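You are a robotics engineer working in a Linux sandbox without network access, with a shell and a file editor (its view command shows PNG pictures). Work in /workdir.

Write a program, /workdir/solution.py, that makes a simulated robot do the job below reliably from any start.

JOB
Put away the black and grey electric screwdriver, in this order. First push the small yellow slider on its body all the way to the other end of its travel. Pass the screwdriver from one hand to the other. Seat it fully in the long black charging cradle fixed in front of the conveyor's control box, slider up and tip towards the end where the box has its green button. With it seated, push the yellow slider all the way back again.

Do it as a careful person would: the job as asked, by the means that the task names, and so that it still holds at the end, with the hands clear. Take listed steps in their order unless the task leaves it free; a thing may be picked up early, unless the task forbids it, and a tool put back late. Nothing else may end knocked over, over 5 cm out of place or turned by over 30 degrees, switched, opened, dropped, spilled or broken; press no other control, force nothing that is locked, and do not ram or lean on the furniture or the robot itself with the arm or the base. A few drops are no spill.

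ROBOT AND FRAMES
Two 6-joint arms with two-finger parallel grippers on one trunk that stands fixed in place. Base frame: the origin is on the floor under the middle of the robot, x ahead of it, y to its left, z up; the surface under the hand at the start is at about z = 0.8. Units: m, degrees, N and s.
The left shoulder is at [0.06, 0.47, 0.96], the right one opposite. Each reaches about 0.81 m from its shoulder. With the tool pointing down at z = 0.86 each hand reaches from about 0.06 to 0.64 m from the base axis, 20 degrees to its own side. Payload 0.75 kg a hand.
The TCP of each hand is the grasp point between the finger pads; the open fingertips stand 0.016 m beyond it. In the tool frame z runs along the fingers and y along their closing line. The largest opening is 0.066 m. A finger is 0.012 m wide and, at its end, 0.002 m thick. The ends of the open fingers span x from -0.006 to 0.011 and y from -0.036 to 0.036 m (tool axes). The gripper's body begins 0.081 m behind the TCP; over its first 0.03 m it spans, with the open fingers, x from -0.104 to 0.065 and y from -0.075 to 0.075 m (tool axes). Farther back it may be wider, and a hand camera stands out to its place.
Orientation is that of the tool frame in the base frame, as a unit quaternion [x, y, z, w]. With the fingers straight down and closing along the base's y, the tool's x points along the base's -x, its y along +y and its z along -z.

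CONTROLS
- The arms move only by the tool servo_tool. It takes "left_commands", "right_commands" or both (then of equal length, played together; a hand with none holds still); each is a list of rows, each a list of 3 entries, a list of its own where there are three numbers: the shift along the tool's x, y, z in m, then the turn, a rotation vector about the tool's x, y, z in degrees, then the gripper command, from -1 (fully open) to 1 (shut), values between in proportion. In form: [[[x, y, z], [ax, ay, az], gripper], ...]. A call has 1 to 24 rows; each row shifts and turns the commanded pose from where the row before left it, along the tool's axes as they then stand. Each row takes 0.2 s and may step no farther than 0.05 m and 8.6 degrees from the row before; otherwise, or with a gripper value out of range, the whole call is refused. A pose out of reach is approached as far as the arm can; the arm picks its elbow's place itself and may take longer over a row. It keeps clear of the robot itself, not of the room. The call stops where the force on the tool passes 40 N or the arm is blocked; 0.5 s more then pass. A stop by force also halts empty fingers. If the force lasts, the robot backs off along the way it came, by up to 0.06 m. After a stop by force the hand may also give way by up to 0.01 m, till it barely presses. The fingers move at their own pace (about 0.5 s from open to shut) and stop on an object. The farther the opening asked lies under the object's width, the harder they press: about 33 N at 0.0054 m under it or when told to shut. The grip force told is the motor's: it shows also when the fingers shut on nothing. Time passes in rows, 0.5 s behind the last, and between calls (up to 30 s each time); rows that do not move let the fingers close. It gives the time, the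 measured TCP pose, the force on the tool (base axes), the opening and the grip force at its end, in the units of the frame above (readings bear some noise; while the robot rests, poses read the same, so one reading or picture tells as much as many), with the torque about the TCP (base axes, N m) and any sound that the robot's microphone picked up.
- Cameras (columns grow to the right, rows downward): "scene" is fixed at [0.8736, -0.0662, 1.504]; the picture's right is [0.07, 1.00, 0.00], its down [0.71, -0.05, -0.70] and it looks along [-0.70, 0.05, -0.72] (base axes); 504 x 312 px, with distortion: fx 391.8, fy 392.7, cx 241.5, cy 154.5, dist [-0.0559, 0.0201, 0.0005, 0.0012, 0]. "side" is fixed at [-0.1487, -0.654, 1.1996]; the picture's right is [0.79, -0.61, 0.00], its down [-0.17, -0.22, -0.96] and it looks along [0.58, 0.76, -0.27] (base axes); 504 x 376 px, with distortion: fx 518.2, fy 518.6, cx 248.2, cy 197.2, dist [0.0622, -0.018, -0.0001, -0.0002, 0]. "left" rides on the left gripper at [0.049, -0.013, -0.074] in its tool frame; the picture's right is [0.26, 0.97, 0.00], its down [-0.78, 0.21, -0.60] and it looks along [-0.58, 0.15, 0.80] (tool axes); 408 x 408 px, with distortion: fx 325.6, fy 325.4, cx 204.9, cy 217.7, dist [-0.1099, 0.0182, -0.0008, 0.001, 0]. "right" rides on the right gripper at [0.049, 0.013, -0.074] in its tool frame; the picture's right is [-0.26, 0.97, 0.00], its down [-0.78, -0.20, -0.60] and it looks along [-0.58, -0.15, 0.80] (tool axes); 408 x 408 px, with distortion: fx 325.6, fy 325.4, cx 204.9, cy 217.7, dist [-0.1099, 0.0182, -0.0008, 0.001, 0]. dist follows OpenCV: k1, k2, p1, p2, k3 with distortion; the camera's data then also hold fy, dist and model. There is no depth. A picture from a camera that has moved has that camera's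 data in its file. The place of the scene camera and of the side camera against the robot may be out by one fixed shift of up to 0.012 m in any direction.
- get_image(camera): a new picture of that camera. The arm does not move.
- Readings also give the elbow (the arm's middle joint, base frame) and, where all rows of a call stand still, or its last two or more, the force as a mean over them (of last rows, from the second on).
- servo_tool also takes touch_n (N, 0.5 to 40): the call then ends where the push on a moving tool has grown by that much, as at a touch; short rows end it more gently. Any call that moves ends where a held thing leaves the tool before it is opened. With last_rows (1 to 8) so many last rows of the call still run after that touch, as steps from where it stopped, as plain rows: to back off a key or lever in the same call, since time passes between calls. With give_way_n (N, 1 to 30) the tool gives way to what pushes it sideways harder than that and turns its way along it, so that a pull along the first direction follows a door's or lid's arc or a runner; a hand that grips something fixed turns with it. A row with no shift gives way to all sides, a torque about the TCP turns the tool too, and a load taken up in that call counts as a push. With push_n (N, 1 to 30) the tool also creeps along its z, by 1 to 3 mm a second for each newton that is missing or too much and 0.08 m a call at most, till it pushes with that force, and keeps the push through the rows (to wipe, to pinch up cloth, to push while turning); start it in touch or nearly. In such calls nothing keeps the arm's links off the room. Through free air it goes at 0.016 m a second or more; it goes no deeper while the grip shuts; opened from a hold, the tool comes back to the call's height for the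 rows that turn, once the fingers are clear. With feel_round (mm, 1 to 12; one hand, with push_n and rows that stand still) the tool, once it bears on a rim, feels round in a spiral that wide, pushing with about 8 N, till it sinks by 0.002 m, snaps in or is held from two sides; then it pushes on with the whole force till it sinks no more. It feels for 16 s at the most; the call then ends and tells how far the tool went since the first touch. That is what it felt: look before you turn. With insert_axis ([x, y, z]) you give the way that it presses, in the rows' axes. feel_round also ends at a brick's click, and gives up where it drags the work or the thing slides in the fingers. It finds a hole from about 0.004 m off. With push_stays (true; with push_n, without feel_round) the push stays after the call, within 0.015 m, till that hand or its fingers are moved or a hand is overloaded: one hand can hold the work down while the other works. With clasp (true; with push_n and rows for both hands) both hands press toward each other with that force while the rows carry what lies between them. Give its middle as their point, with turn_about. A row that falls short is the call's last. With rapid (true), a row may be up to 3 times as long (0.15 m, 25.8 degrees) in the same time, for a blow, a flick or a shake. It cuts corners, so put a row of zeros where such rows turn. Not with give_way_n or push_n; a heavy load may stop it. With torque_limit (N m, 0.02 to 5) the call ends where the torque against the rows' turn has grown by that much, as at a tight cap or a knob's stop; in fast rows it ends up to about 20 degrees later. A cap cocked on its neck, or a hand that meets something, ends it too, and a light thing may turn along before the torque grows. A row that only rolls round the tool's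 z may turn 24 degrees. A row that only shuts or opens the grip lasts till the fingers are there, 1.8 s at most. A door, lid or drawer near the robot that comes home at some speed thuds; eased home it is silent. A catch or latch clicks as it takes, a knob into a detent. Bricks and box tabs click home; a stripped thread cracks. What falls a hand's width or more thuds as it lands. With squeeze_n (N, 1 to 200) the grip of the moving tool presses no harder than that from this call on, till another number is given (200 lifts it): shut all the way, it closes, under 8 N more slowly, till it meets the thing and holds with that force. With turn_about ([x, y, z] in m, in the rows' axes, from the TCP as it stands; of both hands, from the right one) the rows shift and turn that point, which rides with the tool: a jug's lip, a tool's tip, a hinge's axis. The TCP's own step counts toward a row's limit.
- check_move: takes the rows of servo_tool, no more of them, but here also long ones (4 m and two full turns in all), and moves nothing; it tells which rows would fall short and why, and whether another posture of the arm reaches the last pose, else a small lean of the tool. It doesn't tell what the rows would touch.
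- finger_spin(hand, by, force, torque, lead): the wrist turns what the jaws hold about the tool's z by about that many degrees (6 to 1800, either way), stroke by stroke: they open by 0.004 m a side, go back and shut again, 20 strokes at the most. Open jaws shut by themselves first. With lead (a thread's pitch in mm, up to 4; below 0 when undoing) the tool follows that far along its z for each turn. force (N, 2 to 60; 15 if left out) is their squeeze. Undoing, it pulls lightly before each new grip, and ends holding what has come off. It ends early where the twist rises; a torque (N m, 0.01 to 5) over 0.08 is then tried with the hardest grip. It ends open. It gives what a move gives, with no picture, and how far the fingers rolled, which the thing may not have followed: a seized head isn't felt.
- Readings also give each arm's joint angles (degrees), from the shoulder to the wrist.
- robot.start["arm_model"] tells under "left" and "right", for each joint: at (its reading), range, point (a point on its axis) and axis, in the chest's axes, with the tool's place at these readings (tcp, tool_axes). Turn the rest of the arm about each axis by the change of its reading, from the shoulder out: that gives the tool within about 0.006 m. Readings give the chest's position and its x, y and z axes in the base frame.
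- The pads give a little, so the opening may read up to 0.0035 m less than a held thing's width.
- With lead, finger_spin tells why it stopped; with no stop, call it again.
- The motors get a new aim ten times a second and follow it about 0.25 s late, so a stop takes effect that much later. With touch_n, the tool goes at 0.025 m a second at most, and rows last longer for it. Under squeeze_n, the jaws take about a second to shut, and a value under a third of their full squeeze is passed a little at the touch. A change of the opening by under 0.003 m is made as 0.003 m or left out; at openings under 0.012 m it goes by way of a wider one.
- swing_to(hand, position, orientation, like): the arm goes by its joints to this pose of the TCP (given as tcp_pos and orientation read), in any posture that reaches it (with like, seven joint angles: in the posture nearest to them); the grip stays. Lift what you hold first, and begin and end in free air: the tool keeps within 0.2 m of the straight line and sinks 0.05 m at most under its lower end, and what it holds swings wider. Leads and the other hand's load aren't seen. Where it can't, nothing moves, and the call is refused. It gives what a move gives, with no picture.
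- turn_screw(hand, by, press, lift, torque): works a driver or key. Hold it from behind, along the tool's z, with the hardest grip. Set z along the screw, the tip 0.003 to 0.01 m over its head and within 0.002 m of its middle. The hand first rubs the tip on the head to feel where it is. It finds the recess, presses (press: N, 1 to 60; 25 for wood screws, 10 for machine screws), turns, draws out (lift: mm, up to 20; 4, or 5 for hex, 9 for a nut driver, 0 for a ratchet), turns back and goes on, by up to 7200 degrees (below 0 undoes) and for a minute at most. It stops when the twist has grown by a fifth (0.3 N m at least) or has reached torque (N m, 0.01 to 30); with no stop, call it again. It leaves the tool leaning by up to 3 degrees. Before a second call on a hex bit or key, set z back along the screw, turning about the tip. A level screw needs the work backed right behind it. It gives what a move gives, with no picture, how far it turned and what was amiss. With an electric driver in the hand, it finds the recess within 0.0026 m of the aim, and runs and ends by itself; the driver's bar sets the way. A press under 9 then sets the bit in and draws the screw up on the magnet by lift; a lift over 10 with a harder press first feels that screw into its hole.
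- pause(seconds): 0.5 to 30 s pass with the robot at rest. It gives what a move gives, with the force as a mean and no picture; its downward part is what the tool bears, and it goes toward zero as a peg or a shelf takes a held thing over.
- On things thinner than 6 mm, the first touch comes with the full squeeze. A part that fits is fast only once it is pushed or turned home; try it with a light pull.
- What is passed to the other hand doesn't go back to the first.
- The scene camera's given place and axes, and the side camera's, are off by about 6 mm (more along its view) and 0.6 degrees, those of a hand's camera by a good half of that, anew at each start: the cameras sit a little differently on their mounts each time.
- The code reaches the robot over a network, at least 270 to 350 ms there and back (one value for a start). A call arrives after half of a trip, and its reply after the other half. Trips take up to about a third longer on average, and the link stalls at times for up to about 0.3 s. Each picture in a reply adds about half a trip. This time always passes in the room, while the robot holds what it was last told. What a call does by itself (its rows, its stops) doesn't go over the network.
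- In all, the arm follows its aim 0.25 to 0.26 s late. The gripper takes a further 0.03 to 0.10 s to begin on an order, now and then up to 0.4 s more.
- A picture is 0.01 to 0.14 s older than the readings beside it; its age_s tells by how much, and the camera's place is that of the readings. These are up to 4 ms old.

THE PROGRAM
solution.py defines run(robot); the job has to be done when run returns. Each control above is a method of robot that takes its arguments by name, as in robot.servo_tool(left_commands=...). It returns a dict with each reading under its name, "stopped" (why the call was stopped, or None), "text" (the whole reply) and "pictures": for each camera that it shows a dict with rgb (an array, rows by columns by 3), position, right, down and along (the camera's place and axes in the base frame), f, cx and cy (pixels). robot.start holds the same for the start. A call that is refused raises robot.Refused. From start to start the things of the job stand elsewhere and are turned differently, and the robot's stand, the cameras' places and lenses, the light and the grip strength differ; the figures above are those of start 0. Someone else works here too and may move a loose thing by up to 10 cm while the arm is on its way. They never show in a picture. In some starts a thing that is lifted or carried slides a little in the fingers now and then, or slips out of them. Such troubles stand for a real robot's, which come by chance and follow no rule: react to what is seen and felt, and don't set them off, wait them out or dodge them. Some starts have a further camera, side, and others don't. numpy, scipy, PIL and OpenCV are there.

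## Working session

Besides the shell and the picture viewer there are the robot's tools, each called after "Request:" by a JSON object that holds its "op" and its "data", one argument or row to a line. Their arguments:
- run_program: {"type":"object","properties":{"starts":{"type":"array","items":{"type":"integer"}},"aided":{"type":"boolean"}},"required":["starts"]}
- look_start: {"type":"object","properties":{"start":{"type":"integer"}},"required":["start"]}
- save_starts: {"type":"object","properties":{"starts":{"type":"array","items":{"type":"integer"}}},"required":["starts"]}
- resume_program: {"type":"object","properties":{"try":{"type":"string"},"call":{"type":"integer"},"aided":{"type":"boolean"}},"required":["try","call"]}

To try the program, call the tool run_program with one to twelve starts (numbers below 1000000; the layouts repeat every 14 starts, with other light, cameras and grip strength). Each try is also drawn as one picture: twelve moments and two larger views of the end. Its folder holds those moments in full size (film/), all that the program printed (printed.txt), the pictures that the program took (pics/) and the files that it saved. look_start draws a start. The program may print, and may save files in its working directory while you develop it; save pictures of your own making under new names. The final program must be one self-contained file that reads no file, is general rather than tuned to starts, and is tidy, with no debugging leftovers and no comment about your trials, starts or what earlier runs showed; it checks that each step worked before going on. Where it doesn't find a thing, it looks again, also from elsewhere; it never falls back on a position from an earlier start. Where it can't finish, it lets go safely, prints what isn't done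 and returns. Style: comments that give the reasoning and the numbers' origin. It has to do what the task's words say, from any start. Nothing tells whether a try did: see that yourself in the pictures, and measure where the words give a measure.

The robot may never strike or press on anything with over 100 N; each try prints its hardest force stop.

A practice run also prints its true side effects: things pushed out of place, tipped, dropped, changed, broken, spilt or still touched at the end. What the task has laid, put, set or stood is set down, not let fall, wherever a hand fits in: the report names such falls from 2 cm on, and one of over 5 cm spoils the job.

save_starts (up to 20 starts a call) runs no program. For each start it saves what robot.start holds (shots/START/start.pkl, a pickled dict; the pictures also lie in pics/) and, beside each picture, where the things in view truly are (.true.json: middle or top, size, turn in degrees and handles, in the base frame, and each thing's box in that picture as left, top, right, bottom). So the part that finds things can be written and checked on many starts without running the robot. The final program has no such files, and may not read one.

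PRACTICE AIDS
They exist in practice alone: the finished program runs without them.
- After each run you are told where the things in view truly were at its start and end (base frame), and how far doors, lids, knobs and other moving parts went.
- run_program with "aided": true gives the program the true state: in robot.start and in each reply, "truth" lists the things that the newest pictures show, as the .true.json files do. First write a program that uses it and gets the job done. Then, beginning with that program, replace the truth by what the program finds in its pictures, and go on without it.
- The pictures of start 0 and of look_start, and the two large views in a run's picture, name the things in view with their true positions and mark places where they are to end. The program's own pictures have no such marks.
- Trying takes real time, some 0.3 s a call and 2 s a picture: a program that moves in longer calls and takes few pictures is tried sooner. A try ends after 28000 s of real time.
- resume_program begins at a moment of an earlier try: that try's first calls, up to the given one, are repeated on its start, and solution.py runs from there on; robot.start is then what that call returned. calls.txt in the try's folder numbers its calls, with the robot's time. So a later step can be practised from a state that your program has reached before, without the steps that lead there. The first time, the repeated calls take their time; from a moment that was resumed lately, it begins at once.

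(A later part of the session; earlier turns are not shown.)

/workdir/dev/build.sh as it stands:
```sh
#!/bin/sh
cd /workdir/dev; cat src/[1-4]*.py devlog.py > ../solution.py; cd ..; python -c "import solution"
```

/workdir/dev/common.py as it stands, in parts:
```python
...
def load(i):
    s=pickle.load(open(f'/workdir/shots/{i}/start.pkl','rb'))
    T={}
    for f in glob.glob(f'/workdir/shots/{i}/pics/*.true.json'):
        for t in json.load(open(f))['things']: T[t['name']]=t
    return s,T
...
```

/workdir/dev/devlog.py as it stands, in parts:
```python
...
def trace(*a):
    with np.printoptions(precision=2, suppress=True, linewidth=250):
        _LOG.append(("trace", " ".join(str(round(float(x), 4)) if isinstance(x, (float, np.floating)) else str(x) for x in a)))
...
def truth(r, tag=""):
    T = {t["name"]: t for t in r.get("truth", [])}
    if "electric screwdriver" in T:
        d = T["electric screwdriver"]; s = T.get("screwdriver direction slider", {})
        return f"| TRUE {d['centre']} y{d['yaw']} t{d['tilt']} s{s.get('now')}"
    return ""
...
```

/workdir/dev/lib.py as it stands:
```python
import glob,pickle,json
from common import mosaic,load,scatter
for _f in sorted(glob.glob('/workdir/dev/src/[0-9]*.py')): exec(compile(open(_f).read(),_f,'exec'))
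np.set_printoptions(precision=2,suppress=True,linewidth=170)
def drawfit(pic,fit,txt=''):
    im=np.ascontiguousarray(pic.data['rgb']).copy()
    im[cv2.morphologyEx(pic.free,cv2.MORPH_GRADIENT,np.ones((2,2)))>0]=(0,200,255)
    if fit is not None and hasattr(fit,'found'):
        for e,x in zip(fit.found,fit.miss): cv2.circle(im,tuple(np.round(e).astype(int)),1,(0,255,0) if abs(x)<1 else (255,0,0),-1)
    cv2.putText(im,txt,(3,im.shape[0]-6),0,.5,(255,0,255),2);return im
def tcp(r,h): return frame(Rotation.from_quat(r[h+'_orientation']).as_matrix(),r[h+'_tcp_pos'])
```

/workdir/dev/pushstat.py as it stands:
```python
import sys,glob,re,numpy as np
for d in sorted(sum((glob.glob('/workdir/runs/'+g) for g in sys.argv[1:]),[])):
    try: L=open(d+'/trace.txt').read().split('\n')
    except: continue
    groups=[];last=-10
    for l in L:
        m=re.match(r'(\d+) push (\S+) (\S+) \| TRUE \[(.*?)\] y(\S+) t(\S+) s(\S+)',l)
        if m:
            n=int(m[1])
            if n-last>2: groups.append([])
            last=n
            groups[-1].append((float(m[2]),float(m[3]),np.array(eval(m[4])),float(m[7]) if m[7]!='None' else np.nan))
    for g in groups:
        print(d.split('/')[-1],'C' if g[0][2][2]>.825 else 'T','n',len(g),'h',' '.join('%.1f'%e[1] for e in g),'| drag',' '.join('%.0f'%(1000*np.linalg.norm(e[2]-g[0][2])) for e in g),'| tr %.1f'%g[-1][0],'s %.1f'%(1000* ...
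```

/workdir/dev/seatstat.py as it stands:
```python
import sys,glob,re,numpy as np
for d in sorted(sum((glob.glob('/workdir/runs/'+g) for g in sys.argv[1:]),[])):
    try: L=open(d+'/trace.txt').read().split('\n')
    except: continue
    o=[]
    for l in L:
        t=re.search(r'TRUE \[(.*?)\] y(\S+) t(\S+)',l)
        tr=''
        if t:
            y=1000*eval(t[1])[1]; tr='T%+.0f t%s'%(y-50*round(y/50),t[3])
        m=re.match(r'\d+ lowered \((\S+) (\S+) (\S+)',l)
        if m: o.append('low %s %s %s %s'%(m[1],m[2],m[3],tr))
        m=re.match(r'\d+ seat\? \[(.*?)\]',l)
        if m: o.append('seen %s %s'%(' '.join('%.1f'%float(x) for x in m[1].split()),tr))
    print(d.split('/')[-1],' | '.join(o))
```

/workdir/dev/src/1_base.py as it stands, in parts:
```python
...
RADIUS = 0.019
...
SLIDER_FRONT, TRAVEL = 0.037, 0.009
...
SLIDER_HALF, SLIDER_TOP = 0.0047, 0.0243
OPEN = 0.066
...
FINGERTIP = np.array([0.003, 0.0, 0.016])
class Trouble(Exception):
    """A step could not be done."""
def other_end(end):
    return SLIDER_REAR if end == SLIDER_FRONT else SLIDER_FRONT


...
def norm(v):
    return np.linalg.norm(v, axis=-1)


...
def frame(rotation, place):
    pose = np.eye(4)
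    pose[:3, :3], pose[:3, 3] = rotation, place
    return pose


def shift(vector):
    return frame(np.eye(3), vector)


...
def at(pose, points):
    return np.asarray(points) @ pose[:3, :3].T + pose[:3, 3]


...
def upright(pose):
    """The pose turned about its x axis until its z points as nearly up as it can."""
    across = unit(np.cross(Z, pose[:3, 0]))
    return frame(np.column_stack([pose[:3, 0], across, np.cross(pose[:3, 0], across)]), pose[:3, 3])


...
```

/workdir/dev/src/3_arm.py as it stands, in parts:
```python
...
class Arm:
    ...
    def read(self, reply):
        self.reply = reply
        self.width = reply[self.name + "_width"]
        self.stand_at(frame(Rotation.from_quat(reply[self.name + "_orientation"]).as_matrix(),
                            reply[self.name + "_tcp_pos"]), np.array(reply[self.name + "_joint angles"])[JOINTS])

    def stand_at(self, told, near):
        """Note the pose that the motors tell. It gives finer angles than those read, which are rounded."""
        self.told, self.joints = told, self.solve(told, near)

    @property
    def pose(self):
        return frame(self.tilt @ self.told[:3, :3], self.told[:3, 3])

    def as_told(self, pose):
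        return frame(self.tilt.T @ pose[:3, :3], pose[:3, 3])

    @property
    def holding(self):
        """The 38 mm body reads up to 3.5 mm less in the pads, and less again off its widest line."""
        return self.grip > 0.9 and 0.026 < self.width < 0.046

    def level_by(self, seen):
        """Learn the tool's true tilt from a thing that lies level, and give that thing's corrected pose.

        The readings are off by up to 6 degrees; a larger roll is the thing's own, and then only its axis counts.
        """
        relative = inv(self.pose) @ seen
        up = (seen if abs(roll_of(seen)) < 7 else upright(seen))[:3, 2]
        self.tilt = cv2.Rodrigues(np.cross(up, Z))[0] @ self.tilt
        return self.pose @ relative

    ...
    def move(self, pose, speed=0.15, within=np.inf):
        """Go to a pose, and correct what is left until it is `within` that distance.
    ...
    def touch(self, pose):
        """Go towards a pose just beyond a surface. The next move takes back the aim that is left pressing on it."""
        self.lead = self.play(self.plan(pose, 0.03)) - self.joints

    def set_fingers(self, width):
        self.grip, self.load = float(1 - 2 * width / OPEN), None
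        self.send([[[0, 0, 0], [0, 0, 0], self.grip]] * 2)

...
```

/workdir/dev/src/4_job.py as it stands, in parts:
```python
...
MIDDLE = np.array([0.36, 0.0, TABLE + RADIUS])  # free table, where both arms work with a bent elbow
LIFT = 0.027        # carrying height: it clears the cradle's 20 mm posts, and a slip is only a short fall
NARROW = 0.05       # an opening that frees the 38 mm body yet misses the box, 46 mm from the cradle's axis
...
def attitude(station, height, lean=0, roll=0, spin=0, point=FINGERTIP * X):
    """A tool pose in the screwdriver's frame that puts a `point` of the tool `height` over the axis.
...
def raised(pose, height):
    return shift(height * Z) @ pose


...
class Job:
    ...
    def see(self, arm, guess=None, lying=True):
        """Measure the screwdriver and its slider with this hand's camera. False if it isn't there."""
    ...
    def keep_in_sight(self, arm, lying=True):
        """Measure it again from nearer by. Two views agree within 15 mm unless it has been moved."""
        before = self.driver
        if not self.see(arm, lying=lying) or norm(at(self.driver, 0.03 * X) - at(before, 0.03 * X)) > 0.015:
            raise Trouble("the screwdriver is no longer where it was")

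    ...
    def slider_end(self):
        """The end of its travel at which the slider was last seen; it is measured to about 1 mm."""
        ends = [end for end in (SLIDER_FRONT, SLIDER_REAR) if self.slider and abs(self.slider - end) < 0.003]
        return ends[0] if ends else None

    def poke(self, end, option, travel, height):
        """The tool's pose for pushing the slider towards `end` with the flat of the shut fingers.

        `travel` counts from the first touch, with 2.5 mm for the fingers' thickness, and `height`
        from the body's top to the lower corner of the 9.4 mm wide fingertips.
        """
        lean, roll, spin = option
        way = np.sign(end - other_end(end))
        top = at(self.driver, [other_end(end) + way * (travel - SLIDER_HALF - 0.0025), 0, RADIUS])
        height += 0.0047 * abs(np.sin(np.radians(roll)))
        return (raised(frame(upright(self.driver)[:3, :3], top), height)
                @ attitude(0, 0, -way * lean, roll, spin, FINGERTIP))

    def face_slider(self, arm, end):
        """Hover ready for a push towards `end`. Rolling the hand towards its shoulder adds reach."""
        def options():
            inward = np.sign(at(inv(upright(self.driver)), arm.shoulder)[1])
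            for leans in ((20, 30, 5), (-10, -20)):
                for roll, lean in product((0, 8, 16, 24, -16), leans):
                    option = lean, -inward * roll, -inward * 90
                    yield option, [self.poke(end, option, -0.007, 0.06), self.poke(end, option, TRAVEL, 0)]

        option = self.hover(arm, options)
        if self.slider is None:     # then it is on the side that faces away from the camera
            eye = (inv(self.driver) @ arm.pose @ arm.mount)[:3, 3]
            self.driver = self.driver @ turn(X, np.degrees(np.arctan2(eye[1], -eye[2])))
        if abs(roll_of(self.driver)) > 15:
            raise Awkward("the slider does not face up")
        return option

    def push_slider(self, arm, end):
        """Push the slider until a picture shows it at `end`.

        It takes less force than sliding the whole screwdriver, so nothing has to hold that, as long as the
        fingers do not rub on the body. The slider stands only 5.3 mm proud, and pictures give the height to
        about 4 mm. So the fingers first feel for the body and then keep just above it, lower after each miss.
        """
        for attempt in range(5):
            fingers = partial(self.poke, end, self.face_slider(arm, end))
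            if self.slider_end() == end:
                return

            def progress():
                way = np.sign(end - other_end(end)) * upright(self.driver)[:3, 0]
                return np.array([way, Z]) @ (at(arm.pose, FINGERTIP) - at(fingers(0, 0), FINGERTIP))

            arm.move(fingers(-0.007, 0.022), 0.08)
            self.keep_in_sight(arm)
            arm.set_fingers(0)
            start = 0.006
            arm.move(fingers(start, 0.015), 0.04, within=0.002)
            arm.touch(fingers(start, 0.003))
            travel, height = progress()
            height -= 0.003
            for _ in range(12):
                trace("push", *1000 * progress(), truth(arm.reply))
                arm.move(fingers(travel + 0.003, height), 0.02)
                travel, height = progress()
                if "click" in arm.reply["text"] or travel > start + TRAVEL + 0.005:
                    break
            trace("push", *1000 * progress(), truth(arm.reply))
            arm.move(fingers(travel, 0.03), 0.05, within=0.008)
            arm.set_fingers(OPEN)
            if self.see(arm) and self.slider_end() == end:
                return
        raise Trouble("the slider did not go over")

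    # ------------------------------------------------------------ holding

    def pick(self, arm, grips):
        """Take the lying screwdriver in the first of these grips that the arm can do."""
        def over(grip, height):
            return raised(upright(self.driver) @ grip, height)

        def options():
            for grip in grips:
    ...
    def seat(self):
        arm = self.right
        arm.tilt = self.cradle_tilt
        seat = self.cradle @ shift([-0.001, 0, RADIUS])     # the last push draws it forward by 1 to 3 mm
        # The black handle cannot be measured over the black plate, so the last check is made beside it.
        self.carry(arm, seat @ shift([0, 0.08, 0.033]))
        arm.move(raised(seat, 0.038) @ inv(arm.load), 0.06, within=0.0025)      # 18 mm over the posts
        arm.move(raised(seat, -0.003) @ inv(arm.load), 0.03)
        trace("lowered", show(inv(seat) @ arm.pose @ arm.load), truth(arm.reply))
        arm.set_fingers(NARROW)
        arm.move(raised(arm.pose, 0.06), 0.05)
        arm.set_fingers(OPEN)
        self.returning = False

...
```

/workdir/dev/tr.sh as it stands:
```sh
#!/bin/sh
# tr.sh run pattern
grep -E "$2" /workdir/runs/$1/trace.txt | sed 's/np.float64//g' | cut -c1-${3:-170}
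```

```bash
cd /workdir/dev; python - <<'EOF'
p='src/4_job.py'; s=open(p).read()
a=s.index('    def poke(self'); b=s.index('    def face_slider')
s=s[:a]+'''    def poke(self, end, option, travel, height):
        """The tool's pose for pushing the slider towards `end` with the tips of the shut fingers.

        `travel` counts from the slider's middle at its other end, and `height` from its top to the
        lower corner of the 9.4 mm wide fingertips.
        """
        lean, roll, spin = option
        way = np.sign(end - other_end(end))
        top = at(self.driver, [other_end(end) + way * travel, 0, SLIDER_TOP])
        height += 0.0047 * abs(np.sin(np.radians(roll)))
        return (raised(frame(upright(self.driver)[:3, :3], top), height)
                @ attitude(0, 0, -way * lean, roll, spin, FINGERTIP))

'''+s[b:]
s=s.replace('[self.poke(end, option, -0.007, 0.06), self.poke(end, option, TRAVEL, 0)]','[self.poke(end, option, -0.012, 0.055), self.poke(end, option, TRAVEL, 0)]')
a=s.index('    def push_slider(self'); b=s.index('    # ------------------------------------------------------------ holding')
s=s[:a]+'''    def push_slider(self, arm, end):
        """Push the slider until a picture shows it at `end`; after a miss, harder and from another spot."""
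        for start, force in ((-0.003, 5), (-0.001, 8), (-0.005, 8), (0.001, 10), (-0.009, 5)):
            fingers = partial(self.poke, end, self.face_slider(arm, end))
            if self.slider_end() == end:
                return
            arm.move(fingers(-0.012, 0.018), 0.08)
            self.keep_in_sight(arm)
            arm.set_fingers(0)
            arm.move(fingers(start, 0.01), 0.04, within=0.002)
            arm.touch(fingers(start, -0.002))
            self.stroke(arm, fingers, start + TRAVEL + 0.008, force)
            arm.set_fingers(OPEN)
            if self.see(arm) and self.slider_end() == end:
                return
        raise Trouble("the slider did not go over")

    @staticmethod
    def stroke(arm, fingers, limit, force):
        """Slide the slider as a thumb does, 3 mm at a time, until it clicks over; then lift the fingers.

        It resists about as much as the whole screwdriver does on the table. Pressing on it from above, a
        little harder at each of the first steps, holds the screwdriver still and gives the fingertips grip.
        """
        origin = at(fingers(0, 0), FINGERTIP)
        way = at(fingers(1, 0), FINGERTIP) - origin
        for more in (force, 2, 2, 2) + (0,) * 8:
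            travel, height = np.array([way, Z]) @ (at(arm.pose, FINGERTIP) - origin)
            trace("push", 1000 * travel, 1000 * height, truth(arm.reply))
            if "click" in arm.reply["text"] or travel > limit:
                break
            arm.move(fingers(travel + 0.003, height - more * arm.softness), 0.02)
        arm.move(fingers(travel, 0.025), 0.05, within=0.008)

'''+s[b:]
s=s.replace('''seat = self.cradle @ shift([-0.001, 0, RADIUS])     # the last push draws it forward by 1 to 3 mm''','''seat = self.cradle @ shift([-0.0015, 0, RADIUS])    # lowering and the last push each draw it 1 mm forward''')
s=s.replace("LIFT = 0.027        # carrying height: it clears the cradle's 20 mm posts, and a slip is only a short fall","LIFT = 0.027        # carrying height: enough for the arm's sag, while a slip is only a short fall")
open(p,'w').write(s)
p='src/3_arm.py'; s=open(p).read()
s=s.replace('''    def level_by(self''','''    @property
    def softness(self):
        """How much lower the aim must lie for each newton of downward force. The shoulder yields, by 1/300 rad per N m."""
        return norm((self.told[:3, 3] - self.shoulder)[:2]) ** 2 / 300

    def level_by(self''')
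open(p,'w').write(s)
EOF
./build.sh
```

```text
(no output)
```

Request:
{"op": "run_program", "data": {
  "starts": [28,29,30,31,32,33],
  "aided": true
}}

```text
start 28: the program ran to its end; ended at 175 s after 89 calls; force stops 0; side effects: none; picture: runs/017_start28/film.png
truly, at the start (base frame, m): screwdriver direction slider middle [0.316, 0.063, 0.841], slid to 0.0 (shut 0.0, open 0.009); electric screwdriver middle [0.353, 0.069, 0.819], turned 10.0 degrees; charging cradle top [0.517, -0.15, 0.812], turned -90.0 degrees; screwdriver chuck middle [0.255, 0.052, 0.819], slid to -0.0 (shut 0.0, open 0.003); red stop button middle [0.588, -0.195, 0.866], slid to -0.0 (shut 0.0, open 0.004); green start button middle [0.588, -0.148, 0.866], slid to -0.0 (shut 0.0, open 0.004); screwdriver bit middle [0.23, 0.048, 0.819], turned to -0.0 degrees (shut 0.0, open 360.0); belt direction switch middle [0.588, -0.247, 0.87], turned to 45.0 degrees (shut -45.0, open 45.0); belt speed dial middle [0.588, -0.302, 0.87], turned to 0.0 degrees (shut -135.0, open 135.0); main switch middle [0.642, -0.29, 0.87], turned to 90.0 degrees (shut 0.0, open 90.0); emergency stop button middle [0.615, -0.363, 0.884], slid to 0.0 (shut 0.0, open 0.006); steel screw dish middle [0.605, 0.136, 0.809], turned -90.0 degrees; lid middle [0.628, -0.51, 0.943], turned -90.0 degrees; detergent bottle middle [0.628, -0.51, 0.874], turned -90.0 degrees
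truly, at the end (base frame, m): screwdriver direction slider middle [0.517, -0.116, 0.853], slid to 0.0 (shut 0.0, open 0.009); electric screwdriver middle [0.517, -0.153, 0.831], turned -90.0 degrees; charging cradle top [0.517, -0.15, 0.812], turned -90.0 degrees; belt speed dial middle [0.588, -0.302, 0.87], turned to 0.0 degrees (shut -135.0, open 135.0); emergency stop button middle [0.615, -0.363, 0.884], slid to 0.0 (shut 0.0, open 0.006); belt direction switch middle [0.588, -0.247, 0.87], turned to 45.0 degrees (shut -45.0, open 45.0); red stop button middle [0.588, -0.195, 0.866], slid to -0.0 (shut 0.0, open 0.004); lid middle [0.628, -0.51, 0.943], turned -90.0 degrees; main switch middle [0.642, -0.29, 0.87], turned to 90.0 degrees (shut 0.0, open 90.0); contact block slider middle [0.536, -0.61, 0.845], slid to 0.045 (shut 0.0, open 0.045); green start button middle [0.588, -0.148, 0.866], slid to -0.0 (shut 0.0, open 0.004); detergent bottle middle [0.628, -0.51, 0.874], turned -90.0 degrees; yellow code scanner middle [0.535, 0.61, 0.813], turned -90.0 degrees; screwdriver chuck middle [0.517, -0.054, 0.831], slid to -0.0 (shut 0.0, open 0.003); steel screw dish middle [0.605, 0.136, 0.809], turned -90.0 degrees; black test lead middle [0.539, -0.694, 0.866]
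truly, parts that move: screwdriver direction slider slides from 0 (shut) to 9 (open) mm: 0 at the start, 0 to 9 on the way, 0 at the end; screwdriver chuck slides from 0 (shut) to 3 (open) mm: -0 at the start, -0 to -0 on the way, -0 at the end; red stop button slides from 0 (shut) to 4 (open) mm: -0 at the start, -0 to -0 on the way, -0 at the end; green start button slides from 0 (shut) to 4 (open) mm: -0 at the start, -0 to -0 on the way, -0 at the end; screwdriver bit turns from 0 (shut) to 360 (open) degrees: -0 at the start, -0 to -0 on the way, 0 at the end; belt direction switch turns from -45 (shut) to 45 (open) degrees: 45 at the start, 45 to 45 on the way, 45 at the end; belt speed dial turns from -135 (shut) to 135 (open) degrees: 0 at the start, 0 to 0 on the way, 0 at the end; main switch turns from 0 (shut) to 90 (open) degrees: 90 at the start, 90 to 90 on the way, 90 at the end
Done.

start 29: the program ran to its end; ended at 177 s after 89 calls; force stops 0; side effects: none; picture: runs/017_start29/film.png
truly, at the start (base frame, m): screwdriver direction slider middle [0.407, 0.184, 0.841], slid to 0.0 (shut 0.0, open 0.009); electric screwdriver middle [0.423, 0.151, 0.819], turned -65.0 degrees; charging cradle top [0.517, -0.1, 0.812], turned -90.0 degrees; green start button middle [0.588, -0.098, 0.866], slid to -0.0 (shut 0.0, open 0.004); screwdriver chuck middle [0.381, 0.24, 0.819], slid to -0.0 (shut 0.0, open 0.003); red stop button middle [0.588, -0.145, 0.866], slid to -0.0 (shut 0.0, open 0.004); screwdriver bit middle [0.371, 0.264, 0.819], turned to 0.0 degrees (shut 0.0, open 360.0); belt direction switch middle [0.588, -0.197, 0.87], turned to 45.0 degrees (shut -45.0, open 45.0); belt speed dial middle [0.588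, -0.252, 0.87], turned to 0.0 degrees (shut -135.0, open 135.0); steel screw dish middle [0.605, 0.101, 0.809], turned -90.0 degrees; main switch middle [0.642, -0.24, 0.87], turned to 90.0 degrees (shut 0.0, open 90.0); emergency stop button middle [0.615, -0.313, 0.884], slid to 0.0 (shut 0.0, open 0.006)
truly, at the end (base frame, m): screwdriver direction slider middle [0.517, -0.064, 0.853], slid to 0.0 (shut 0.0, open 0.009); electric screwdriver middle [0.517, -0.101, 0.831], turned -90.0 degrees; charging cradle top [0.517, -0.1, 0.812], turned -90.0 degrees; belt speed dial middle [0.588, -0.252, 0.87], turned to 0.0 degrees (shut -135.0, open 135.0); emergency stop button middle [0.615, -0.313, 0.884], slid to 0.0 (shut 0.0, open 0.006); contact block slider middle [0.536, -0.56, 0.845], slid to 0.045 (shut 0.0, open 0.045); lid middle [0.628, -0.46, 0.943], turned -90.0 degrees; belt direction switch middle [0.588, -0.197, 0.87], turned to 45.0 degrees (shut -45.0, open 45.0); detergent bottle middle [0.628, -0.46, 0.874], turned -90.0 degrees; red stop button middle [0.588, -0.145, 0.866], slid to -0.0 (shut 0.0, open 0.004); main switch middle [0.642, -0.24, 0.87], turned to 90.0 degrees (shut 0.0, open 90.0); black test lead middle [0.539, -0.644, 0.866]; green start button middle [0.588, -0.098, 0.866], slid to -0.0 (shut 0.0, open 0.004); yellow code scanner middle [0.535, 0.66, 0.813], turned -90.0 degrees; scan button middle [0.535, 0.672, 0.826], slid to -0.0 (shut 0.0, open 0.002); screwdriver bit middle [0.517, 0.023, 0.831], turned to -0.0 degrees (shut 0.0, open 360.0)
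truly, parts that move: screwdriver direction slider slides from 0 (shut) to 9 (open) mm: 0 at the start, 0 to 9 on the way, 0 at the end; green start button slides from 0 (shut) to 4 (open) mm: -0 at the start, -0 to -0 on the way, -0 at the end; screwdriver chuck slides from 0 (shut) to 3 (open) mm: -0 at the start, -0 to -0 on the way, -0 at the end; red stop button slides from 0 (shut) to 4 (open) mm: -0 at the start, -0 to -0 on the way, -0 at the end; screwdriver bit turns from 0 (shut) to 360 (open) degrees: 0 at the start, 0 to 0 on the way, -0 at the end; belt direction switch turns from -45 (shut) to 45 (open) degrees: 45 at the start, 45 to 45 on the way, 45 at the end; belt speed dial turns from -135 (shut) to 135 (open) degrees: 0 at the start, 0 to 0 on the way, 0 at the end; main switch turns from 0 (shut) to 90 (open) degrees: 90 at the start, 90 to 90 on the way, 90 at the end
Done.

start 30: the program ran to its end; ended at 228 s after 117 calls; force stops 0; side effects: none; picture: runs/017_start30/film.png
truly, at the start (base frame, m): screwdriver direction slider middle [0.351, 0.341, 0.841], slid to 0.0 (shut 0.0, open 0.009); electric screwdriver middle [0.362, 0.305, 0.819], turned -73.0 degrees; charging cradle top [0.517, -0.1, 0.812], turned -90.0 degrees; screwdriver bit middle [0.327, 0.425, 0.819], turned to -0.0 degrees (shut 0.0, open 360.0); screwdriver chuck middle [0.334, 0.4, 0.819], slid to -0.0 (shut 0.0, open 0.003); green start button middle [0.588, -0.098, 0.866], slid to -0.0 (shut 0.0, open 0.004); red stop button middle [0.588, -0.145, 0.866], slid to -0.0 (shut 0.0, open 0.004); belt direction switch middle [0.588, -0.197, 0.87], turned to 45.0 degrees (shut -45.0, open 45.0); steel screw dish middle [0.605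, 0.184, 0.809], turned -90.0 degrees; scan button middle [0.535, 0.672, 0.826], slid to -0.0 (shut 0.0, open 0.002); yellow code scanner middle [0.535, 0.66, 0.813], turned -90.0 degrees; belt speed dial middle [0.588, -0.252, 0.87], turned to 0.0 degrees (shut -135.0, open 135.0)
truly, at the end (base frame, m): screwdriver direction slider middle [0.518, -0.064, 0.853], slid to 0.0 (shut 0.0, open 0.009); electric screwdriver middle [0.518, -0.101, 0.831], turned -90.0 degrees; charging cradle top [0.517, -0.1, 0.812], turned -90.0 degrees; belt speed dial middle [0.588, -0.252, 0.87], turned to 0.0 degrees (shut -135.0, open 135.0); emergency stop button middle [0.615, -0.313, 0.884], slid to 0.0 (shut 0.0, open 0.006); contact block slider middle [0.536, -0.56, 0.845], slid to 0.045 (shut 0.0, open 0.045); lid middle [0.628, -0.46, 0.943], turned -90.0 degrees; belt direction switch middle [0.588, -0.197, 0.87], turned to 45.0 degrees (shut -45.0, open 45.0); detergent bottle middle [0.628, -0.46, 0.874], turned -90.0 degrees; red stop button middle [0.588, -0.145, 0.866], slid to -0.0 (shut 0.0, open 0.004); main switch middle [0.642, -0.24, 0.87], turned to 90.0 degrees (shut 0.0, open 90.0); black test lead middle [0.539, -0.644, 0.866]; steel screw dish middle [0.605, 0.184, 0.809], turned -90.0 degrees; green start button middle [0.588, -0.098, 0.866], slid to -0.0 (shut 0.0, open 0.004); yellow code scanner middle [0.535, 0.66, 0.813], turned -90.0 degrees; scan button middle [0.535, 0.672, 0.826], slid to -0.0 (shut 0.0, open 0.002)
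truly, parts that move: screwdriver direction slider slides from 0 (shut) to 9 (open) mm: 0 at the start, 0 to 9 on the way, 0 at the end; screwdriver bit turns from 0 (shut) to 360 (open) degrees: -0 at the start, -0 to -0 on the way, 0 at the end; screwdriver chuck slides from 0 (shut) to 3 (open) mm: -0 at the start, -0 to -0 on the way, -0 at the end; green start button slides from 0 (shut) to 4 (open) mm: -0 at the start, -0 to -0 on the way, -0 at the end; red stop button slides from 0 (shut) to 4 (open) mm: -0 at the start, -0 to -0 on the way, -0 at the end; belt direction switch turns from -45 (shut) to 45 (open) degrees: 45 at the start, 45 to 45 on the way, 45 at the end; scan button slides from 0 (shut) to 2 (open) mm: -0 at the start, -0 to -0 on the way, -0 at the end; belt speed dial turns from -135 (shut) to 135 (open) degrees: 0 at the start, 0 to 0 on the way, 0 at the end
Starting over from where things are: the screwdriver does not sit as it did in the left hand
Done.

start 31: the program ran to its end; ended at 175 s after 89 calls; force stops 0; side effects: none; picture: runs/017_start31/film.png
truly, at the start (base frame, m): screwdriver direction slider middle [0.326, 0.14, 0.841], slid to 0.0 (shut 0.0, open 0.009); electric screwdriver middle [0.354, 0.117, 0.819], turned -39.0 degrees; charging cradle top [0.517, -0.1, 0.812], turned -90.0 degrees; screwdriver chuck middle [0.277, 0.179, 0.819], slid to -0.0 (shut 0.0, open 0.003); screwdriver bit middle [0.257, 0.195, 0.819], turned to 0.0 degrees (shut 0.0, open 360.0); green start button middle [0.588, -0.098, 0.866], slid to -0.0 (shut 0.0, open 0.004); red stop button middle [0.588, -0.145, 0.866], slid to -0.0 (shut 0.0, open 0.004); belt direction switch middle [0.588, -0.197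, 0.87], turned to 45.0 degrees (shut -45.0, open 45.0); belt speed dial middle [0.588, -0.252, 0.87], turned to 0.0 degrees (shut -135.0, open 135.0); main switch middle [0.642, -0.24, 0.87], turned to 90.0 degrees (shut 0.0, open 90.0); emergency stop button middle [0.615, -0.313, 0.884], slid to 0.0 (shut 0.0, open 0.006); steel screw dish middle [0.605, 0.193, 0.809], turned -90.0 degrees
truly, at the end (base frame, m): screwdriver direction slider middle [0.518, -0.063, 0.853], slid to 0.0001 (shut 0.0, open 0.009); electric screwdriver middle [0.518, -0.1, 0.831], turned -90.0 degrees; charging cradle top [0.517, -0.1, 0.812], turned -90.0 degrees; belt speed dial middle [0.588, -0.252, 0.87], turned to 0.0 degrees (shut -135.0, open 135.0); emergency stop button middle [0.615, -0.313, 0.884], slid to 0.0 (shut 0.0, open 0.006); contact block slider middle [0.536, -0.56, 0.845], slid to 0.045 (shut 0.0, open 0.045); lid middle [0.628, -0.46, 0.943], turned -90.0 degrees; belt direction switch middle [0.588, -0.197, 0.87], turned to 45.0 degrees (shut -45.0, open 45.0); detergent bottle middle [0.628, -0.46, 0.874], turned -90.0 degrees; red stop button middle [0.588, -0.145, 0.866], slid to -0.0 (shut 0.0, open 0.004); main switch middle [0.642, -0.24, 0.87], turned to 90.0 degrees (shut 0.0, open 90.0); black test lead middle [0.539, -0.644, 0.866]; steel screw dish middle [0.605, 0.193, 0.809], turned -90.0 degrees; green start button middle [0.588, -0.098, 0.866], slid to -0.0 (shut 0.0, open 0.004); screwdriver bit middle [0.518, 0.024, 0.831], turned to 0.0 degrees (shut 0.0, open 360.0); sponge tub middle [0.626, -0.59, 0.82], turned -90.0 degrees
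truly, parts that move: screwdriver direction slider slides from 0 (shut) to 9 (open) mm: 0 at the start, 0 to 9 on the way, 0.1 at the end; screwdriver chuck slides from 0 (shut) to 3 (open) mm: -0 at the start, -0 to -0 on the way, -0 at the end; screwdriver bit turns from 0 (shut) to 360 (open) degrees: 0 at the start, 0 to 0 on the way, 0 at the end; green start button slides from 0 (shut) to 4 (open) mm: -0 at the start, -0 to -0 on the way, -0 at the end; red stop button slides from 0 (shut) to 4 (open) mm: -0 at the start, -0 to -0 on the way, -0 at the end; belt direction switch turns from -45 (shut) to 45 (open) degrees: 45 at the start, 45 to 45 on the way, 45 at the end; belt speed dial turns from -135 (shut) to 135 (open) degrees: 0 at the start, 0 to 0 on the way, 0 at the end; main switch turns from 0 (shut) to 90 (open) degrees: 90 at the start, 90 to 90 on the way, 90 at the end
Done.

start 32: the program ran to its end; ended at 188 s after 92 calls; force stops 0; side effects: none; picture: runs/017_start32/film.png
truly, at the start (base frame, m): screwdriver direction slider middle [0.319, -0.068, 0.841], slid to 0.0 (shut 0.0, open 0.009); electric screwdriver middle [0.356, -0.068, 0.819], turned 0.0 degrees; charging cradle top [0.517, -0.15, 0.812], turned -90.0 degrees; screwdriver chuck middle [0.257, -0.069, 0.819], slid to -0.0 (shut 0.0, open 0.003); screwdriver bit middle [0.231, -0.069, 0.819], turned to -0.0 degrees (shut 0.0, open 360.0); belt direction switch middle [0.588, -0.247, 0.87], turned to 45.0 degrees (shut -45.0, open 45.0); red stop button middle [0.588, -0.195, 0.866], slid to -0.0 (shut 0.0, open 0.004); belt speed dial middle [0.588, -0.302, 0.87], turned to 0.0 degrees (shut -135.0, open 135.0); green start button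 middle [0.588, -0.148, 0.866], slid to -0.0 (shut 0.0, open 0.004); emergency stop button middle [0.615, -0.363, 0.884], slid to 0.0 (shut 0.0, open 0.006); main switch middle [0.642, -0.29, 0.87], turned to 90.0 degrees (shut 0.0, open 90.0); steel screw dish middle [0.637, -0.015, 0.809], turned -90.0 degrees
truly, at the end (base frame, m): screwdriver direction slider middle [0.518, -0.113, 0.853], slid to 0.0001 (shut 0.0, open 0.009); electric screwdriver middle [0.518, -0.15, 0.831], turned -90.0 degrees; charging cradle top [0.517, -0.15, 0.812], turned -90.0 degrees; belt speed dial middle [0.588, -0.302, 0.87], turned to 0.0 degrees (shut -135.0, open 135.0); belt direction switch middle [0.588, -0.247, 0.87], turned to 45.0 degrees (shut -45.0, open 45.0); emergency stop button middle [0.615, -0.363, 0.884], slid to 0.0 (shut 0.0, open 0.006); red stop button middle [0.588, -0.195, 0.866], slid to -0.0 (shut 0.0, open 0.004); lid middle [0.628, -0.51, 0.943], turned -90.0 degrees; main switch middle [0.642, -0.29, 0.87], turned to 90.0 degrees (shut 0.0, open 90.0); contact block slider middle [0.536, -0.61, 0.845], slid to 0.045 (shut 0.0, open 0.045); green start button middle [0.588, -0.148, 0.866], slid to -0.0 (shut 0.0, open 0.004); detergent bottle middle [0.628, -0.51, 0.874], turned -90.0 degrees; yellow code scanner middle [0.535, 0.61, 0.813], turned -90.0 degrees; screwdriver chuck middle [0.518, -0.051, 0.831], slid to -0.0 (shut 0.0, open 0.003); screwdriver bit middle [0.518, -0.026, 0.831], turned to -0.0 degrees (shut 0.0, open 360.0); black test lead middle [0.539, -0.694, 0.866]
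truly, parts that move: screwdriver direction slider slides from 0 (shut) to 9 (open) mm: 0 at the start, 0 to 9 on the way, 0.1 at the end; screwdriver chuck slides from 0 (shut) to 3 (open) mm: -0 at the start, -0 to -0 on the way, -0 at the end; screwdriver bit turns from 0 (shut) to 360 (open) degrees: -0 at the start, -0 to -0 on the way, -0 at the end; belt direction switch turns from -45 (shut) to 45 (open) degrees: 45 at the start, 45 to 45 on the way, 45 at the end; red stop button slides from 0 (shut) to 4 (open) mm: -0 at the start, -0 to -0 on the way, -0 at the end; belt speed dial turns from -135 (shut) to 135 (open) degrees: 0 at the start, 0 to 0 on the way, 0 at the end; green start button slides from 0 (shut) to 4 (open) mm: -0 at the start, -0 to -0 on the way, -0 at the end; emergency stop button slides from 0 (shut) to 6 (open) mm: 0 at the start, 0 to 0 on the way, 0 at the end
Done.

start 33: the program ran to its end; ended at 181 s after 89 calls; force stops 0; side effects: none; picture: runs/017_start33/film.png
truly, at the start (base frame, m): screwdriver direction slider middle [0.306, -0.078, 0.841], slid to 0.0 (shut 0.0, open 0.009); electric screwdriver middle [0.317, -0.114, 0.819], turned -72.0 degrees; charging cradle top [0.567, -0.15, 0.812], turned -90.0 degrees; screwdriver bit middle [0.279, 0.005, 0.819], turned to -0.0 degrees (shut 0.0, open 360.0); screwdriver chuck middle [0.287, -0.019, 0.819], slid to -0.0 (shut 0.0, open 0.003); pan head screw middle [0.528, -0.019, 0.807], turned 137.0 degrees; pan head screw middle [0.531, -0.007, 0.807], turned -62.0 degrees; pan head screw middle [0.54, 0.005, 0.807], turned 9.0 degrees; pan head screw middle [0.542, -0.008, 0.807], turned 155.0 degrees; pan head screw middle [0.539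, -0.021, 0.807], turned 19.0 degrees; steel screw dish middle [0.542, -0.015, 0.809], turned -90.0 degrees; pan head screw middle [0.552, -0.019, 0.807], turned 142.0 degrees; pan head screw middle [0.553, -0.007, 0.807], turned -68.0 degrees; pan head screw middle [0.556, 0.003, 0.807], turned 61.0 degrees; pan head screw middle [0.557, -0.029, 0.807], turned 168.0 degrees; pan head screw middle [0.563, -0.02, 0.807], turned 111.0 degrees
truly, at the end (base frame, m): screwdriver direction slider middle [0.568, -0.116, 0.853], slid to 0.0001 (shut 0.0, open 0.009); electric screwdriver middle [0.568, -0.153, 0.831], turned -90.0 degrees; charging cradle top [0.567, -0.15, 0.812], turned -90.0 degrees; belt speed dial middle [0.638, -0.302, 0.87], turned to 0.0 degrees (shut -135.0, open 135.0); belt direction switch middle [0.638, -0.247, 0.87], turned to 45.0 degrees (shut -45.0, open 45.0); emergency stop button middle [0.665, -0.363, 0.884], slid to 0.0 (shut 0.0, open 0.006); red stop button middle [0.638, -0.195, 0.866], slid to -0.0 (shut 0.0, open 0.004); contact block slider middle [0.586, -0.61, 0.845], slid to 0.045 (shut 0.0, open 0.045); lid middle [0.678, -0.51, 0.943], turned -90.0 degrees; main switch middle [0.692, -0.29, 0.87], turned to 90.0 degrees (shut 0.0, open 90.0); green start button middle [0.638, -0.148, 0.866], slid to -0.0 (shut 0.0, open 0.004); yellow code scanner middle [0.585, 0.61, 0.813], turned -90.0 degrees; scan button middle [0.585, 0.622, 0.826], slid to -0.0 (shut 0.0, open 0.002); detergent bottle middle [0.678, -0.51, 0.874], turned -90.0 degrees; screwdriver chuck middle [0.568, -0.054, 0.831], slid to -0.0 (shut 0.0, open 0.003)
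truly, parts that move: screwdriver direction slider slides from 0 (shut) to 9 (open) mm: 0 at the start, 0 to 9 on the way, 0.1 at the end; screwdriver bit turns from 0 (shut) to 360 (open) degrees: -0 at the start, -0 to -0 on the way, -0 at the end; screwdriver chuck slides from 0 (shut) to 3 (open) mm: -0 at the start, -0 to -0 on the way, -0 at the end; belt speed dial turns from -135 (shut) to 135 (open) degrees: 0 at the start, 0 to 0 on the way, 0 at the end; belt direction switch turns from -45 (shut) to 45 (open) degrees: 45 at the start, 45 to 45 on the way, 45 at the end; scan button slides from 0 (shut) to 2 (open) mm: -0 at the start, -0 to -0 on the way, -0 at the end; red stop button slides from 0 (shut) to 4 (open) mm: -0 at the start, -0 to -0 on the way, -0 at the end; emergency stop button slides from 0 (shut) to 6 (open) mm: 0 at the start, 0 to 0 on the way, 0 at the end
Done.
```

```bash
cd /workdir/dev; python pushstat.py '017_*'; python seatstat.py '017_*'; grep -h 'slid \[' ../runs/017_*/trace.txt | cut -c1-80
```

```text
017_start28 T n 3 h 2.6 2.5 2.8 | drag 0 0 0 | tr 6.9 s 9.0
017_start28 C n 3 h 2.7 2.9 2.7 | drag 0 0 0 | tr 4.8 s 0.4
017_start29 T n 2 h 4.7 4.6 | drag 0 0 | tr 5.0 s 7.9
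017_start29 C n 4 h 4.2 4.2 4.0 3.9 | drag 0 0 1 1 | tr 6.8 s 0.2
017_start30 T n 3 h 5.0 5.3 5.2 | drag 0 1 1 | tr 6.5 s 9.0
017_start30 C n 4 h 3.9 4.2 4.3 4.1 | drag 0 0 0 0 | tr 9.0 s 0.0
017_start31 T n 3 h 1.4 1.5 1.2 | drag 0 1 1 | tr 6.5 s 9.0
017_start31 C n 2 h 3.4 3.6 | drag 0 0 | tr 6.8 s 0.0
017_start32 T n 3 h 1.3 1.5 1.5 | drag 0 1 0 | tr 5.8 s 9.0
017_start32 C n 3 h 3.3 3.4 3.3 | drag 0 0 0 | tr 6.6 s -0.0
017_start33 T n 2 h 5.6 5.0 | drag 0 2 | tr 6.0 s 9.0
017_start33 C n 4 h 2.3 2.7 2.4 2.4 | drag 0 0 0 0 | tr 7.3 s -0.0
017_start28 low -0.3 -1.4 0.3 T-3 t2 | seen -1.7 -0.8 -4.1 T-3 t0 | seen -1.6 -1.2 -3.6 T-3 t0
017_start29 low 0.1 -1.8 -0.2 T-1 t0 | seen -1.2 -2.3 -4.4 T-1 t0 | seen -1.0 -1.9 -3.6 T-1 t0
017_start30 low 1.7 -0.7 0.6 T-1 t1 | seen 0.8 -1.2 -6.6 T-1 t0 | seen 0.9 -1.2 -6.4 T-1 t0
017_start31 low 0.6 -1.4 -1.2 T+0 t0 | seen 0.8 -1.5 -4.2 T+0 t0 | seen 0.7 -1.0 -3.5 T+0 t0
017_start32 low 2.1 -0.6 -1.1 T+0 t0 | seen 1.3 -1.1 -5.2 T+0 t0 | seen 1.0 -0.8 -5.4 T+0 t0
017_start33 low 0.2 -0.1 -1.9 T-3 t1 | seen -1.7 -0.6 -5.3 T-3 t1 | seen -2.1 -0.6 -4.6 T-3 t0
50 slid [ 0.99  0.09  0.19 -0.28 -0.11 -0.09] 0.0374
63 slid [ 0.02 -0.02 -0.04 -0.07  0.05 -0.03] 0.0372
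65 slid [-0.09  0.01  0.28 -0.18 -0.25  0.01] 0.0372
45 slid [ 0.77  0.12  0.22  0.14 -0.13  0.2 ] 0.0369
58 slid [-0.   -0.    0.09  0.   -0.06 -0.01] 0.0372
61 slid [-0.03 -0.03  0.17 -0.01 -0.13 -0.03] 0.0372
74 slid [ 1.52 -0.01  0.11 -0.05  0.6  -0.08] 0.0375
87 slid [ 0.02  0.02 -0.04  0.04  0.07  0.01] 0.0373
89 slid [-0.05 -0.04  0.27  0.05 -0.25 -0.04] 0.0373
47 slid [ 1.87 -0.07 -0.15 -0.33 -0.27  0.01] 0.037
61 slid [-0.01 -0.02  0.01 -0.07  0.03 -0.03] 0.0372
63 slid [-0.09 -0.01  0.19 -0.12 -0.19 -0.01] 0.0372
51 slid [ 1.62  0.25  0.7  -0.14 -0.03 -0.24] 0.037
64 slid [-0.   -0.    0.02 -0.11  0.01 -0.01] 0.037
66 slid [-0.06 -0.01  0.28 -0.08 -0.25 -0.02] 0.037
46 slid [ 0.45  0.11  0.39 -0.12  0.33  0.07] 0.0375
60 slid [-0.01 -0.02  0.01 -0.04  0.08 -0.03] 0.037
63 slid [-0.02 -0.    0.02 -0.    0.05 -0.02] 0.037
```

```bash
cd /workdir/dev; ./tr.sh 017_start30 '^(4[0-9]|5[0-9]|6[0-9]|7[0-4]) (see|TROU|width|unsure)' 190; cat v1.py; python v1.py 017_start30:44-52,68-74
```

```text
41 see left OK 0.99 135 slider 0.0267 (361.0 304.8 819.4 h106.0 s-0.4 r0.1) tip [10.8  -0.74 26.96] | TRUE [0.362, 0.305, 0.819] y-73.0 t0 s0.0089
43 width 0.037
44 see left OK 0.63 66 slider 0.0286 (362.1 301.4 819.5 h105.6 s-0.6 r0.3) tip [ 17.19   0.01 -11.94] | TRUE [0.363, 0.305, 0.819] y-74.0 t0 s0.0089
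49 see left FAIL 0.18 28 slider None (356.0 -3.8 834.1 h101.0 s-6.7 r0.4) tip [19.85 -6.42  1.69] | TRUE [0.359, -0.001, 0.844] y-89.0 t15 s0.009
49 TROUBLE the screwdriver does not sit as it did in the left hand | TRUE [0.359, -0.001, 0.844] y-89.0 t15 s0.009
61 see left OK 1.0 140 slider 0.0275 (370.7 4.6 813.5 h92.0 s-0.5 r-1.7) tip [ 20.07  20.08 140.99] | TRUE [0.362, -0.001, 0.819] y-88.0 t0 s0.009
63 see left OK 0.91 152 slider 0.0277 (363.2 2.7 813.1 h91.9 s1.3 r0.9) tip [52.6  -2.47 78.6 ] | TRUE [0.362, -0.001, 0.819] y-88.0 t0 s0.009
65 see left OK 1.0 128 slider 0.0267 (362.2 2.5 817.5 h91.9 s0.5 r-0.0) tip [ 9.69 -1.22 46.54] | TRUE [0.362, -0.001, 0.819] y-88.0 t0 s0.009
67 see left OK 0.96 134 slider 0.0266 (362.3 2.3 818.0 h91.9 s-0.3 r0.2) tip [11.82  0.04 25.19] | TRUE [0.362, -0.001, 0.819] y-88.0 t0 s0.009
69 width 0.0375
70 see left OK 0.69 82 slider 0.0298 (361.5 -1.0 817.5 h91.7 s0.0 r-0.2) tip [ 15.02   0.05 -10.36] | TRUE [0.362, -0.001, 0.819] y-88.0 t0 s0.009
74 see left OK 0.69 85 slider 0.0279 (358.8 1.8 846.8 h91.6 s-0.8 r0.2) tip [ 13.6    0.1  -10.33] | TRUE [0.359, 0.0, 0.848] y-88.0 t1 s0.009
from lib import *
import sys
def pics(run):
    for tag,name,data,gain,pose,mount,width,guess,murky in pickle.load(open(f'../runs/{run}/pics.pkl','rb')):
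        pic=Picture(data,gain);pic.pose=pose;pic.free=1-pic.cover([at(inv(mount),s) for s in finger_solids(width)],4);pic.mount=mount;pic.width=width;pic.name=name
        if isinstance(murky,np.ndarray): pic.murky=murky
        yield tag,pic,guess
def one(tag,pic,guess):
    if 'cradle' in tag:
        f=fit_cradle(pic,inv(pic.pose)@guess);return drawfit(pic,f,f'{tag} {f.support:.2f} {f.count}')
    f=fit_driver(pic,inv(pic.pose)@guess)
    return drawfit(pic,f,f'{tag[:8]} {f.support:.2f} {f.count} {f.likeness:.2f} {1000*(f.slider or 0):.1f}')
if __name__=='__main__':
  import re
  ims=[]
  for a in sys.argv[1:]:
    run,_,rg=a.partition(':');rs=[[int(x) for x in r.split('-')] for r in rg.split(',')] if rg else [[0,9999]]
    for tag,pic,guess in pics(run):
        n=int(re.match(r'\d+',tag)[0])
        if any(r[0]<=n<=r[-1] for r in rs): ims.append(one(tag,pic,guess))
  mosaic(ims,6 if len(ims)>8 else min(4,len(ims)),'a.png',.7 if len(ims)>8 else 1)
```

View /workdir/view/a.png

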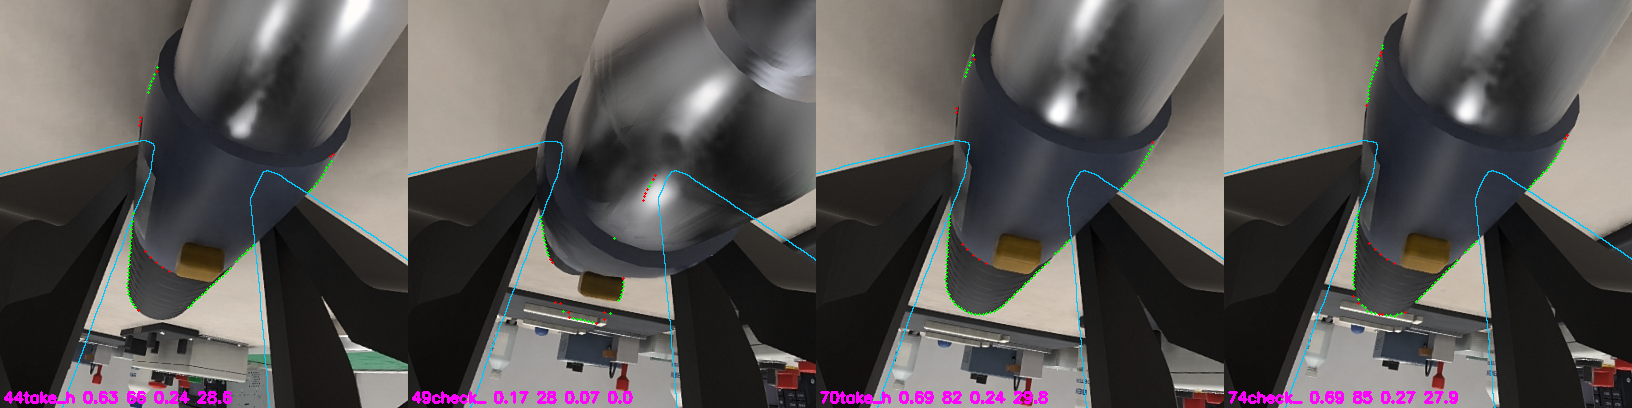

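```bash
cd /workdir/dev; cat > tru.py <<'EOF'
from lib import *
import sys
st,log=pickle.load(open(f'../runs/{sys.argv[1]}/log.pkl','rb'));log=[e for e in log if e[0]!='trace']
for i,e in enumerate(log,1):
    if int(sys.argv[2])<=i<=int(sys.argv[3]) and e[0]=='servo_tool':
        h=list(e[1])[0].split('_')[0];q=e[2];T={t['name']:t for t in q.get('truth',[])};d=T.get('electric screwdriver',{})
        print(i,h,len(e[1][h+'_commands']),q['time'],q[h+'_tcp_pos'],q[h+'_width'],q[h+'_grip_force'],'F',q[h+'_wrist_force'],d.get('centre'),d.get('yaw'),d.get('tilt'),q['stopped'] and q['stopped'][:70])
EOF
python tru.py 017_start30 42 58; python tru.py 017_start30 69 74
```

```text
42 left 8 74.7 [0.3565, 0.3224, 0.8229] 0.066 0.0 F [-2.4, 1.3, 4.1] [0.362, 0.305, 0.819] -73.0 0 None
43 left 2 76.2 [0.3566, 0.3222, 0.8229] 0.037 20.8 F [3.1, 1.4, 8.7] [0.363, 0.305, 0.819] -74.0 0 None
45 left 7 79.2 [0.3538, 0.3222, 0.8466] 0.037 20.4 F [-0.6, -1.8, -15.1] [0.36, 0.305, 0.843] -74.0 1 None
46 left 24 84.8 [0.3627, 0.0271, 0.8459] 0.0368 19.6 F [-11.9, 14.4, -1.8] [0.363, 0.005, 0.841] -87.0 16 None
47 left 4 86.5 [0.3624, 0.0256, 0.8457] 0.0368 20.9 F [-10.8, 15.1, 0.2] [0.363, 0.004, 0.841] -88.0 15 None
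48 left 5 88.4 [0.3591, 0.0214, 0.8491] 0.0368 19.9 F [3.0, -2.6, -10.4] [0.359, -0.001, 0.844] -89.0 15 None
50 left 5 91.0 [0.3584, 0.0213, 0.8503] 0.0368 20.7 F [0.1, -1.0, -12.0] [0.358, -0.001, 0.845] -88.0 15 None
51 left 10 93.9 [0.3611, 0.0205, 0.8215] 0.0368 20.9 F [1.4, -1.9, 4.0] [0.362, -0.002, 0.82] -88.0 1 None
52 left 2 95.8 [0.3607, 0.0203, 0.8214] 0.0497 0.1 F [-2.2, 0.0, 0.2] [0.362, -0.001, 0.819] -88.0 0 None
53 left 9 98.4 [0.362, 0.0199, 0.9112] 0.0497 0.0 F [0.3, 0.8, -7.7] [0.362, -0.001, 0.819] -88.0 0 None
54 left 2 100.3 [0.3619, 0.0196, 0.9117] 0.0658 0.1 F [-1.2, 0.7, -0.2] [0.362, -0.001, 0.819] -88.0 0 None
69 left 2 125.7 [0.3618, 0.0184, 0.8229] 0.0375 21.0 F [3.9, -4.1, 8.0] [0.362, -0.001, 0.819] -88.0 0 None
71 left 7 128.7 [0.3601, 0.0215, 0.8424] 0.0375 21.5 F [-0.7, -0.9, -12.9] [0.36, 0.001, 0.839] -88.0 1 None
72 left 5 130.6 [0.3628, 0.0191, 0.8524] 0.0375 20.8 F [13.2, -16.1, -9.9] [0.363, -0.001, 0.849] -88.0 1 None
73 left 5 132.4 [0.3586, 0.0201, 0.8518] 0.0375 21.0 F [11.4, -14.7, -9.4] [0.359, 0.0, 0.848] -88.0 1 None
```

```bash
cd /workdir/dev; cat > jump.py <<'EOF'
from lib import *
import sys
for d in sorted(sum((glob.glob('/workdir/runs/'+g) for g in sys.argv[1:]),[])):
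    try: st,log=pickle.load(open(d+'/log.pkl','rb'))
    except Exception as e: continue
    log=[e for e in log if e[0]!='trace'];last={t['name']:t for t in st.get('truth',[])};out=[];gf=[]
    for i,e in enumerate(log,1):
        q=e[2]
        if e[0]!='servo_tool': continue
        held=any(.026<q[h+'_width']<.046 for h in('left','right'))
        if held: gf.append(max(q['left_grip_force'],q['right_grip_force']))
        for t in q.get('truth',[]):
            n=t['name']
            if n in('electric screwdriver','steel screw dish') and n in last:
                j=norm(np.array(t['centre'])-last[n]['centre'])
                if j>.012 and not held: out.append((i,n[:5],round(j*1000),'slip' if q['stopped'] else ''))
                if held and abs(t['tilt']-last[n]['tilt'])>4: out.append((i,'tilt',t['tilt']))
            last[n]=t
    print(d.split('/')[-1],'grip %.0f'%np.median(gf or [0]),out)
EOF
python jump.py '010_*' '011_*' '012_*' '014_start2[567]' '017_*'; df -h /workdir | tail -1
```

```text
010_start10 grip 33 []
010_start11 grip 31 []
010_start12 grip 26 []
010_start13 grip 33 []
010_start2 grip 26 []
010_start5 grip 33 []
010_start6 grip 33 []
011_start14 grip 29 []
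011_start15 grip 28 []
011_start16 grip 33 [(193, 'elect', 23, 'slip'), (216, 'elect', 60, 'slip'), (241, 'tilt', 26)]
011_start17 grip 32 []
011_start18 grip 26 []
011_start19 grip 33 []
011_start20 grip 32 []
011_start5 grip 33 []
012_start16 grip 33 []
012_start20 grip 32 []
012_start21 grip 33 []
012_start22 grip 33 []
012_start23 grip 33 []
012_start24 grip 28 []
014_start25 grip 30 []
014_start26 grip 23 []
014_start27 grip 33 []
017_start28 grip 33 []
017_start29 grip 33 []
017_start30 grip 21 [(46, 'tilt', 16), (51, 'tilt', 1)]
017_start31 grip 33 []
017_start32 grip 29 []
017_start33 grip 31 []
/dev/vda        252G  5.0G   77G   7% /
```

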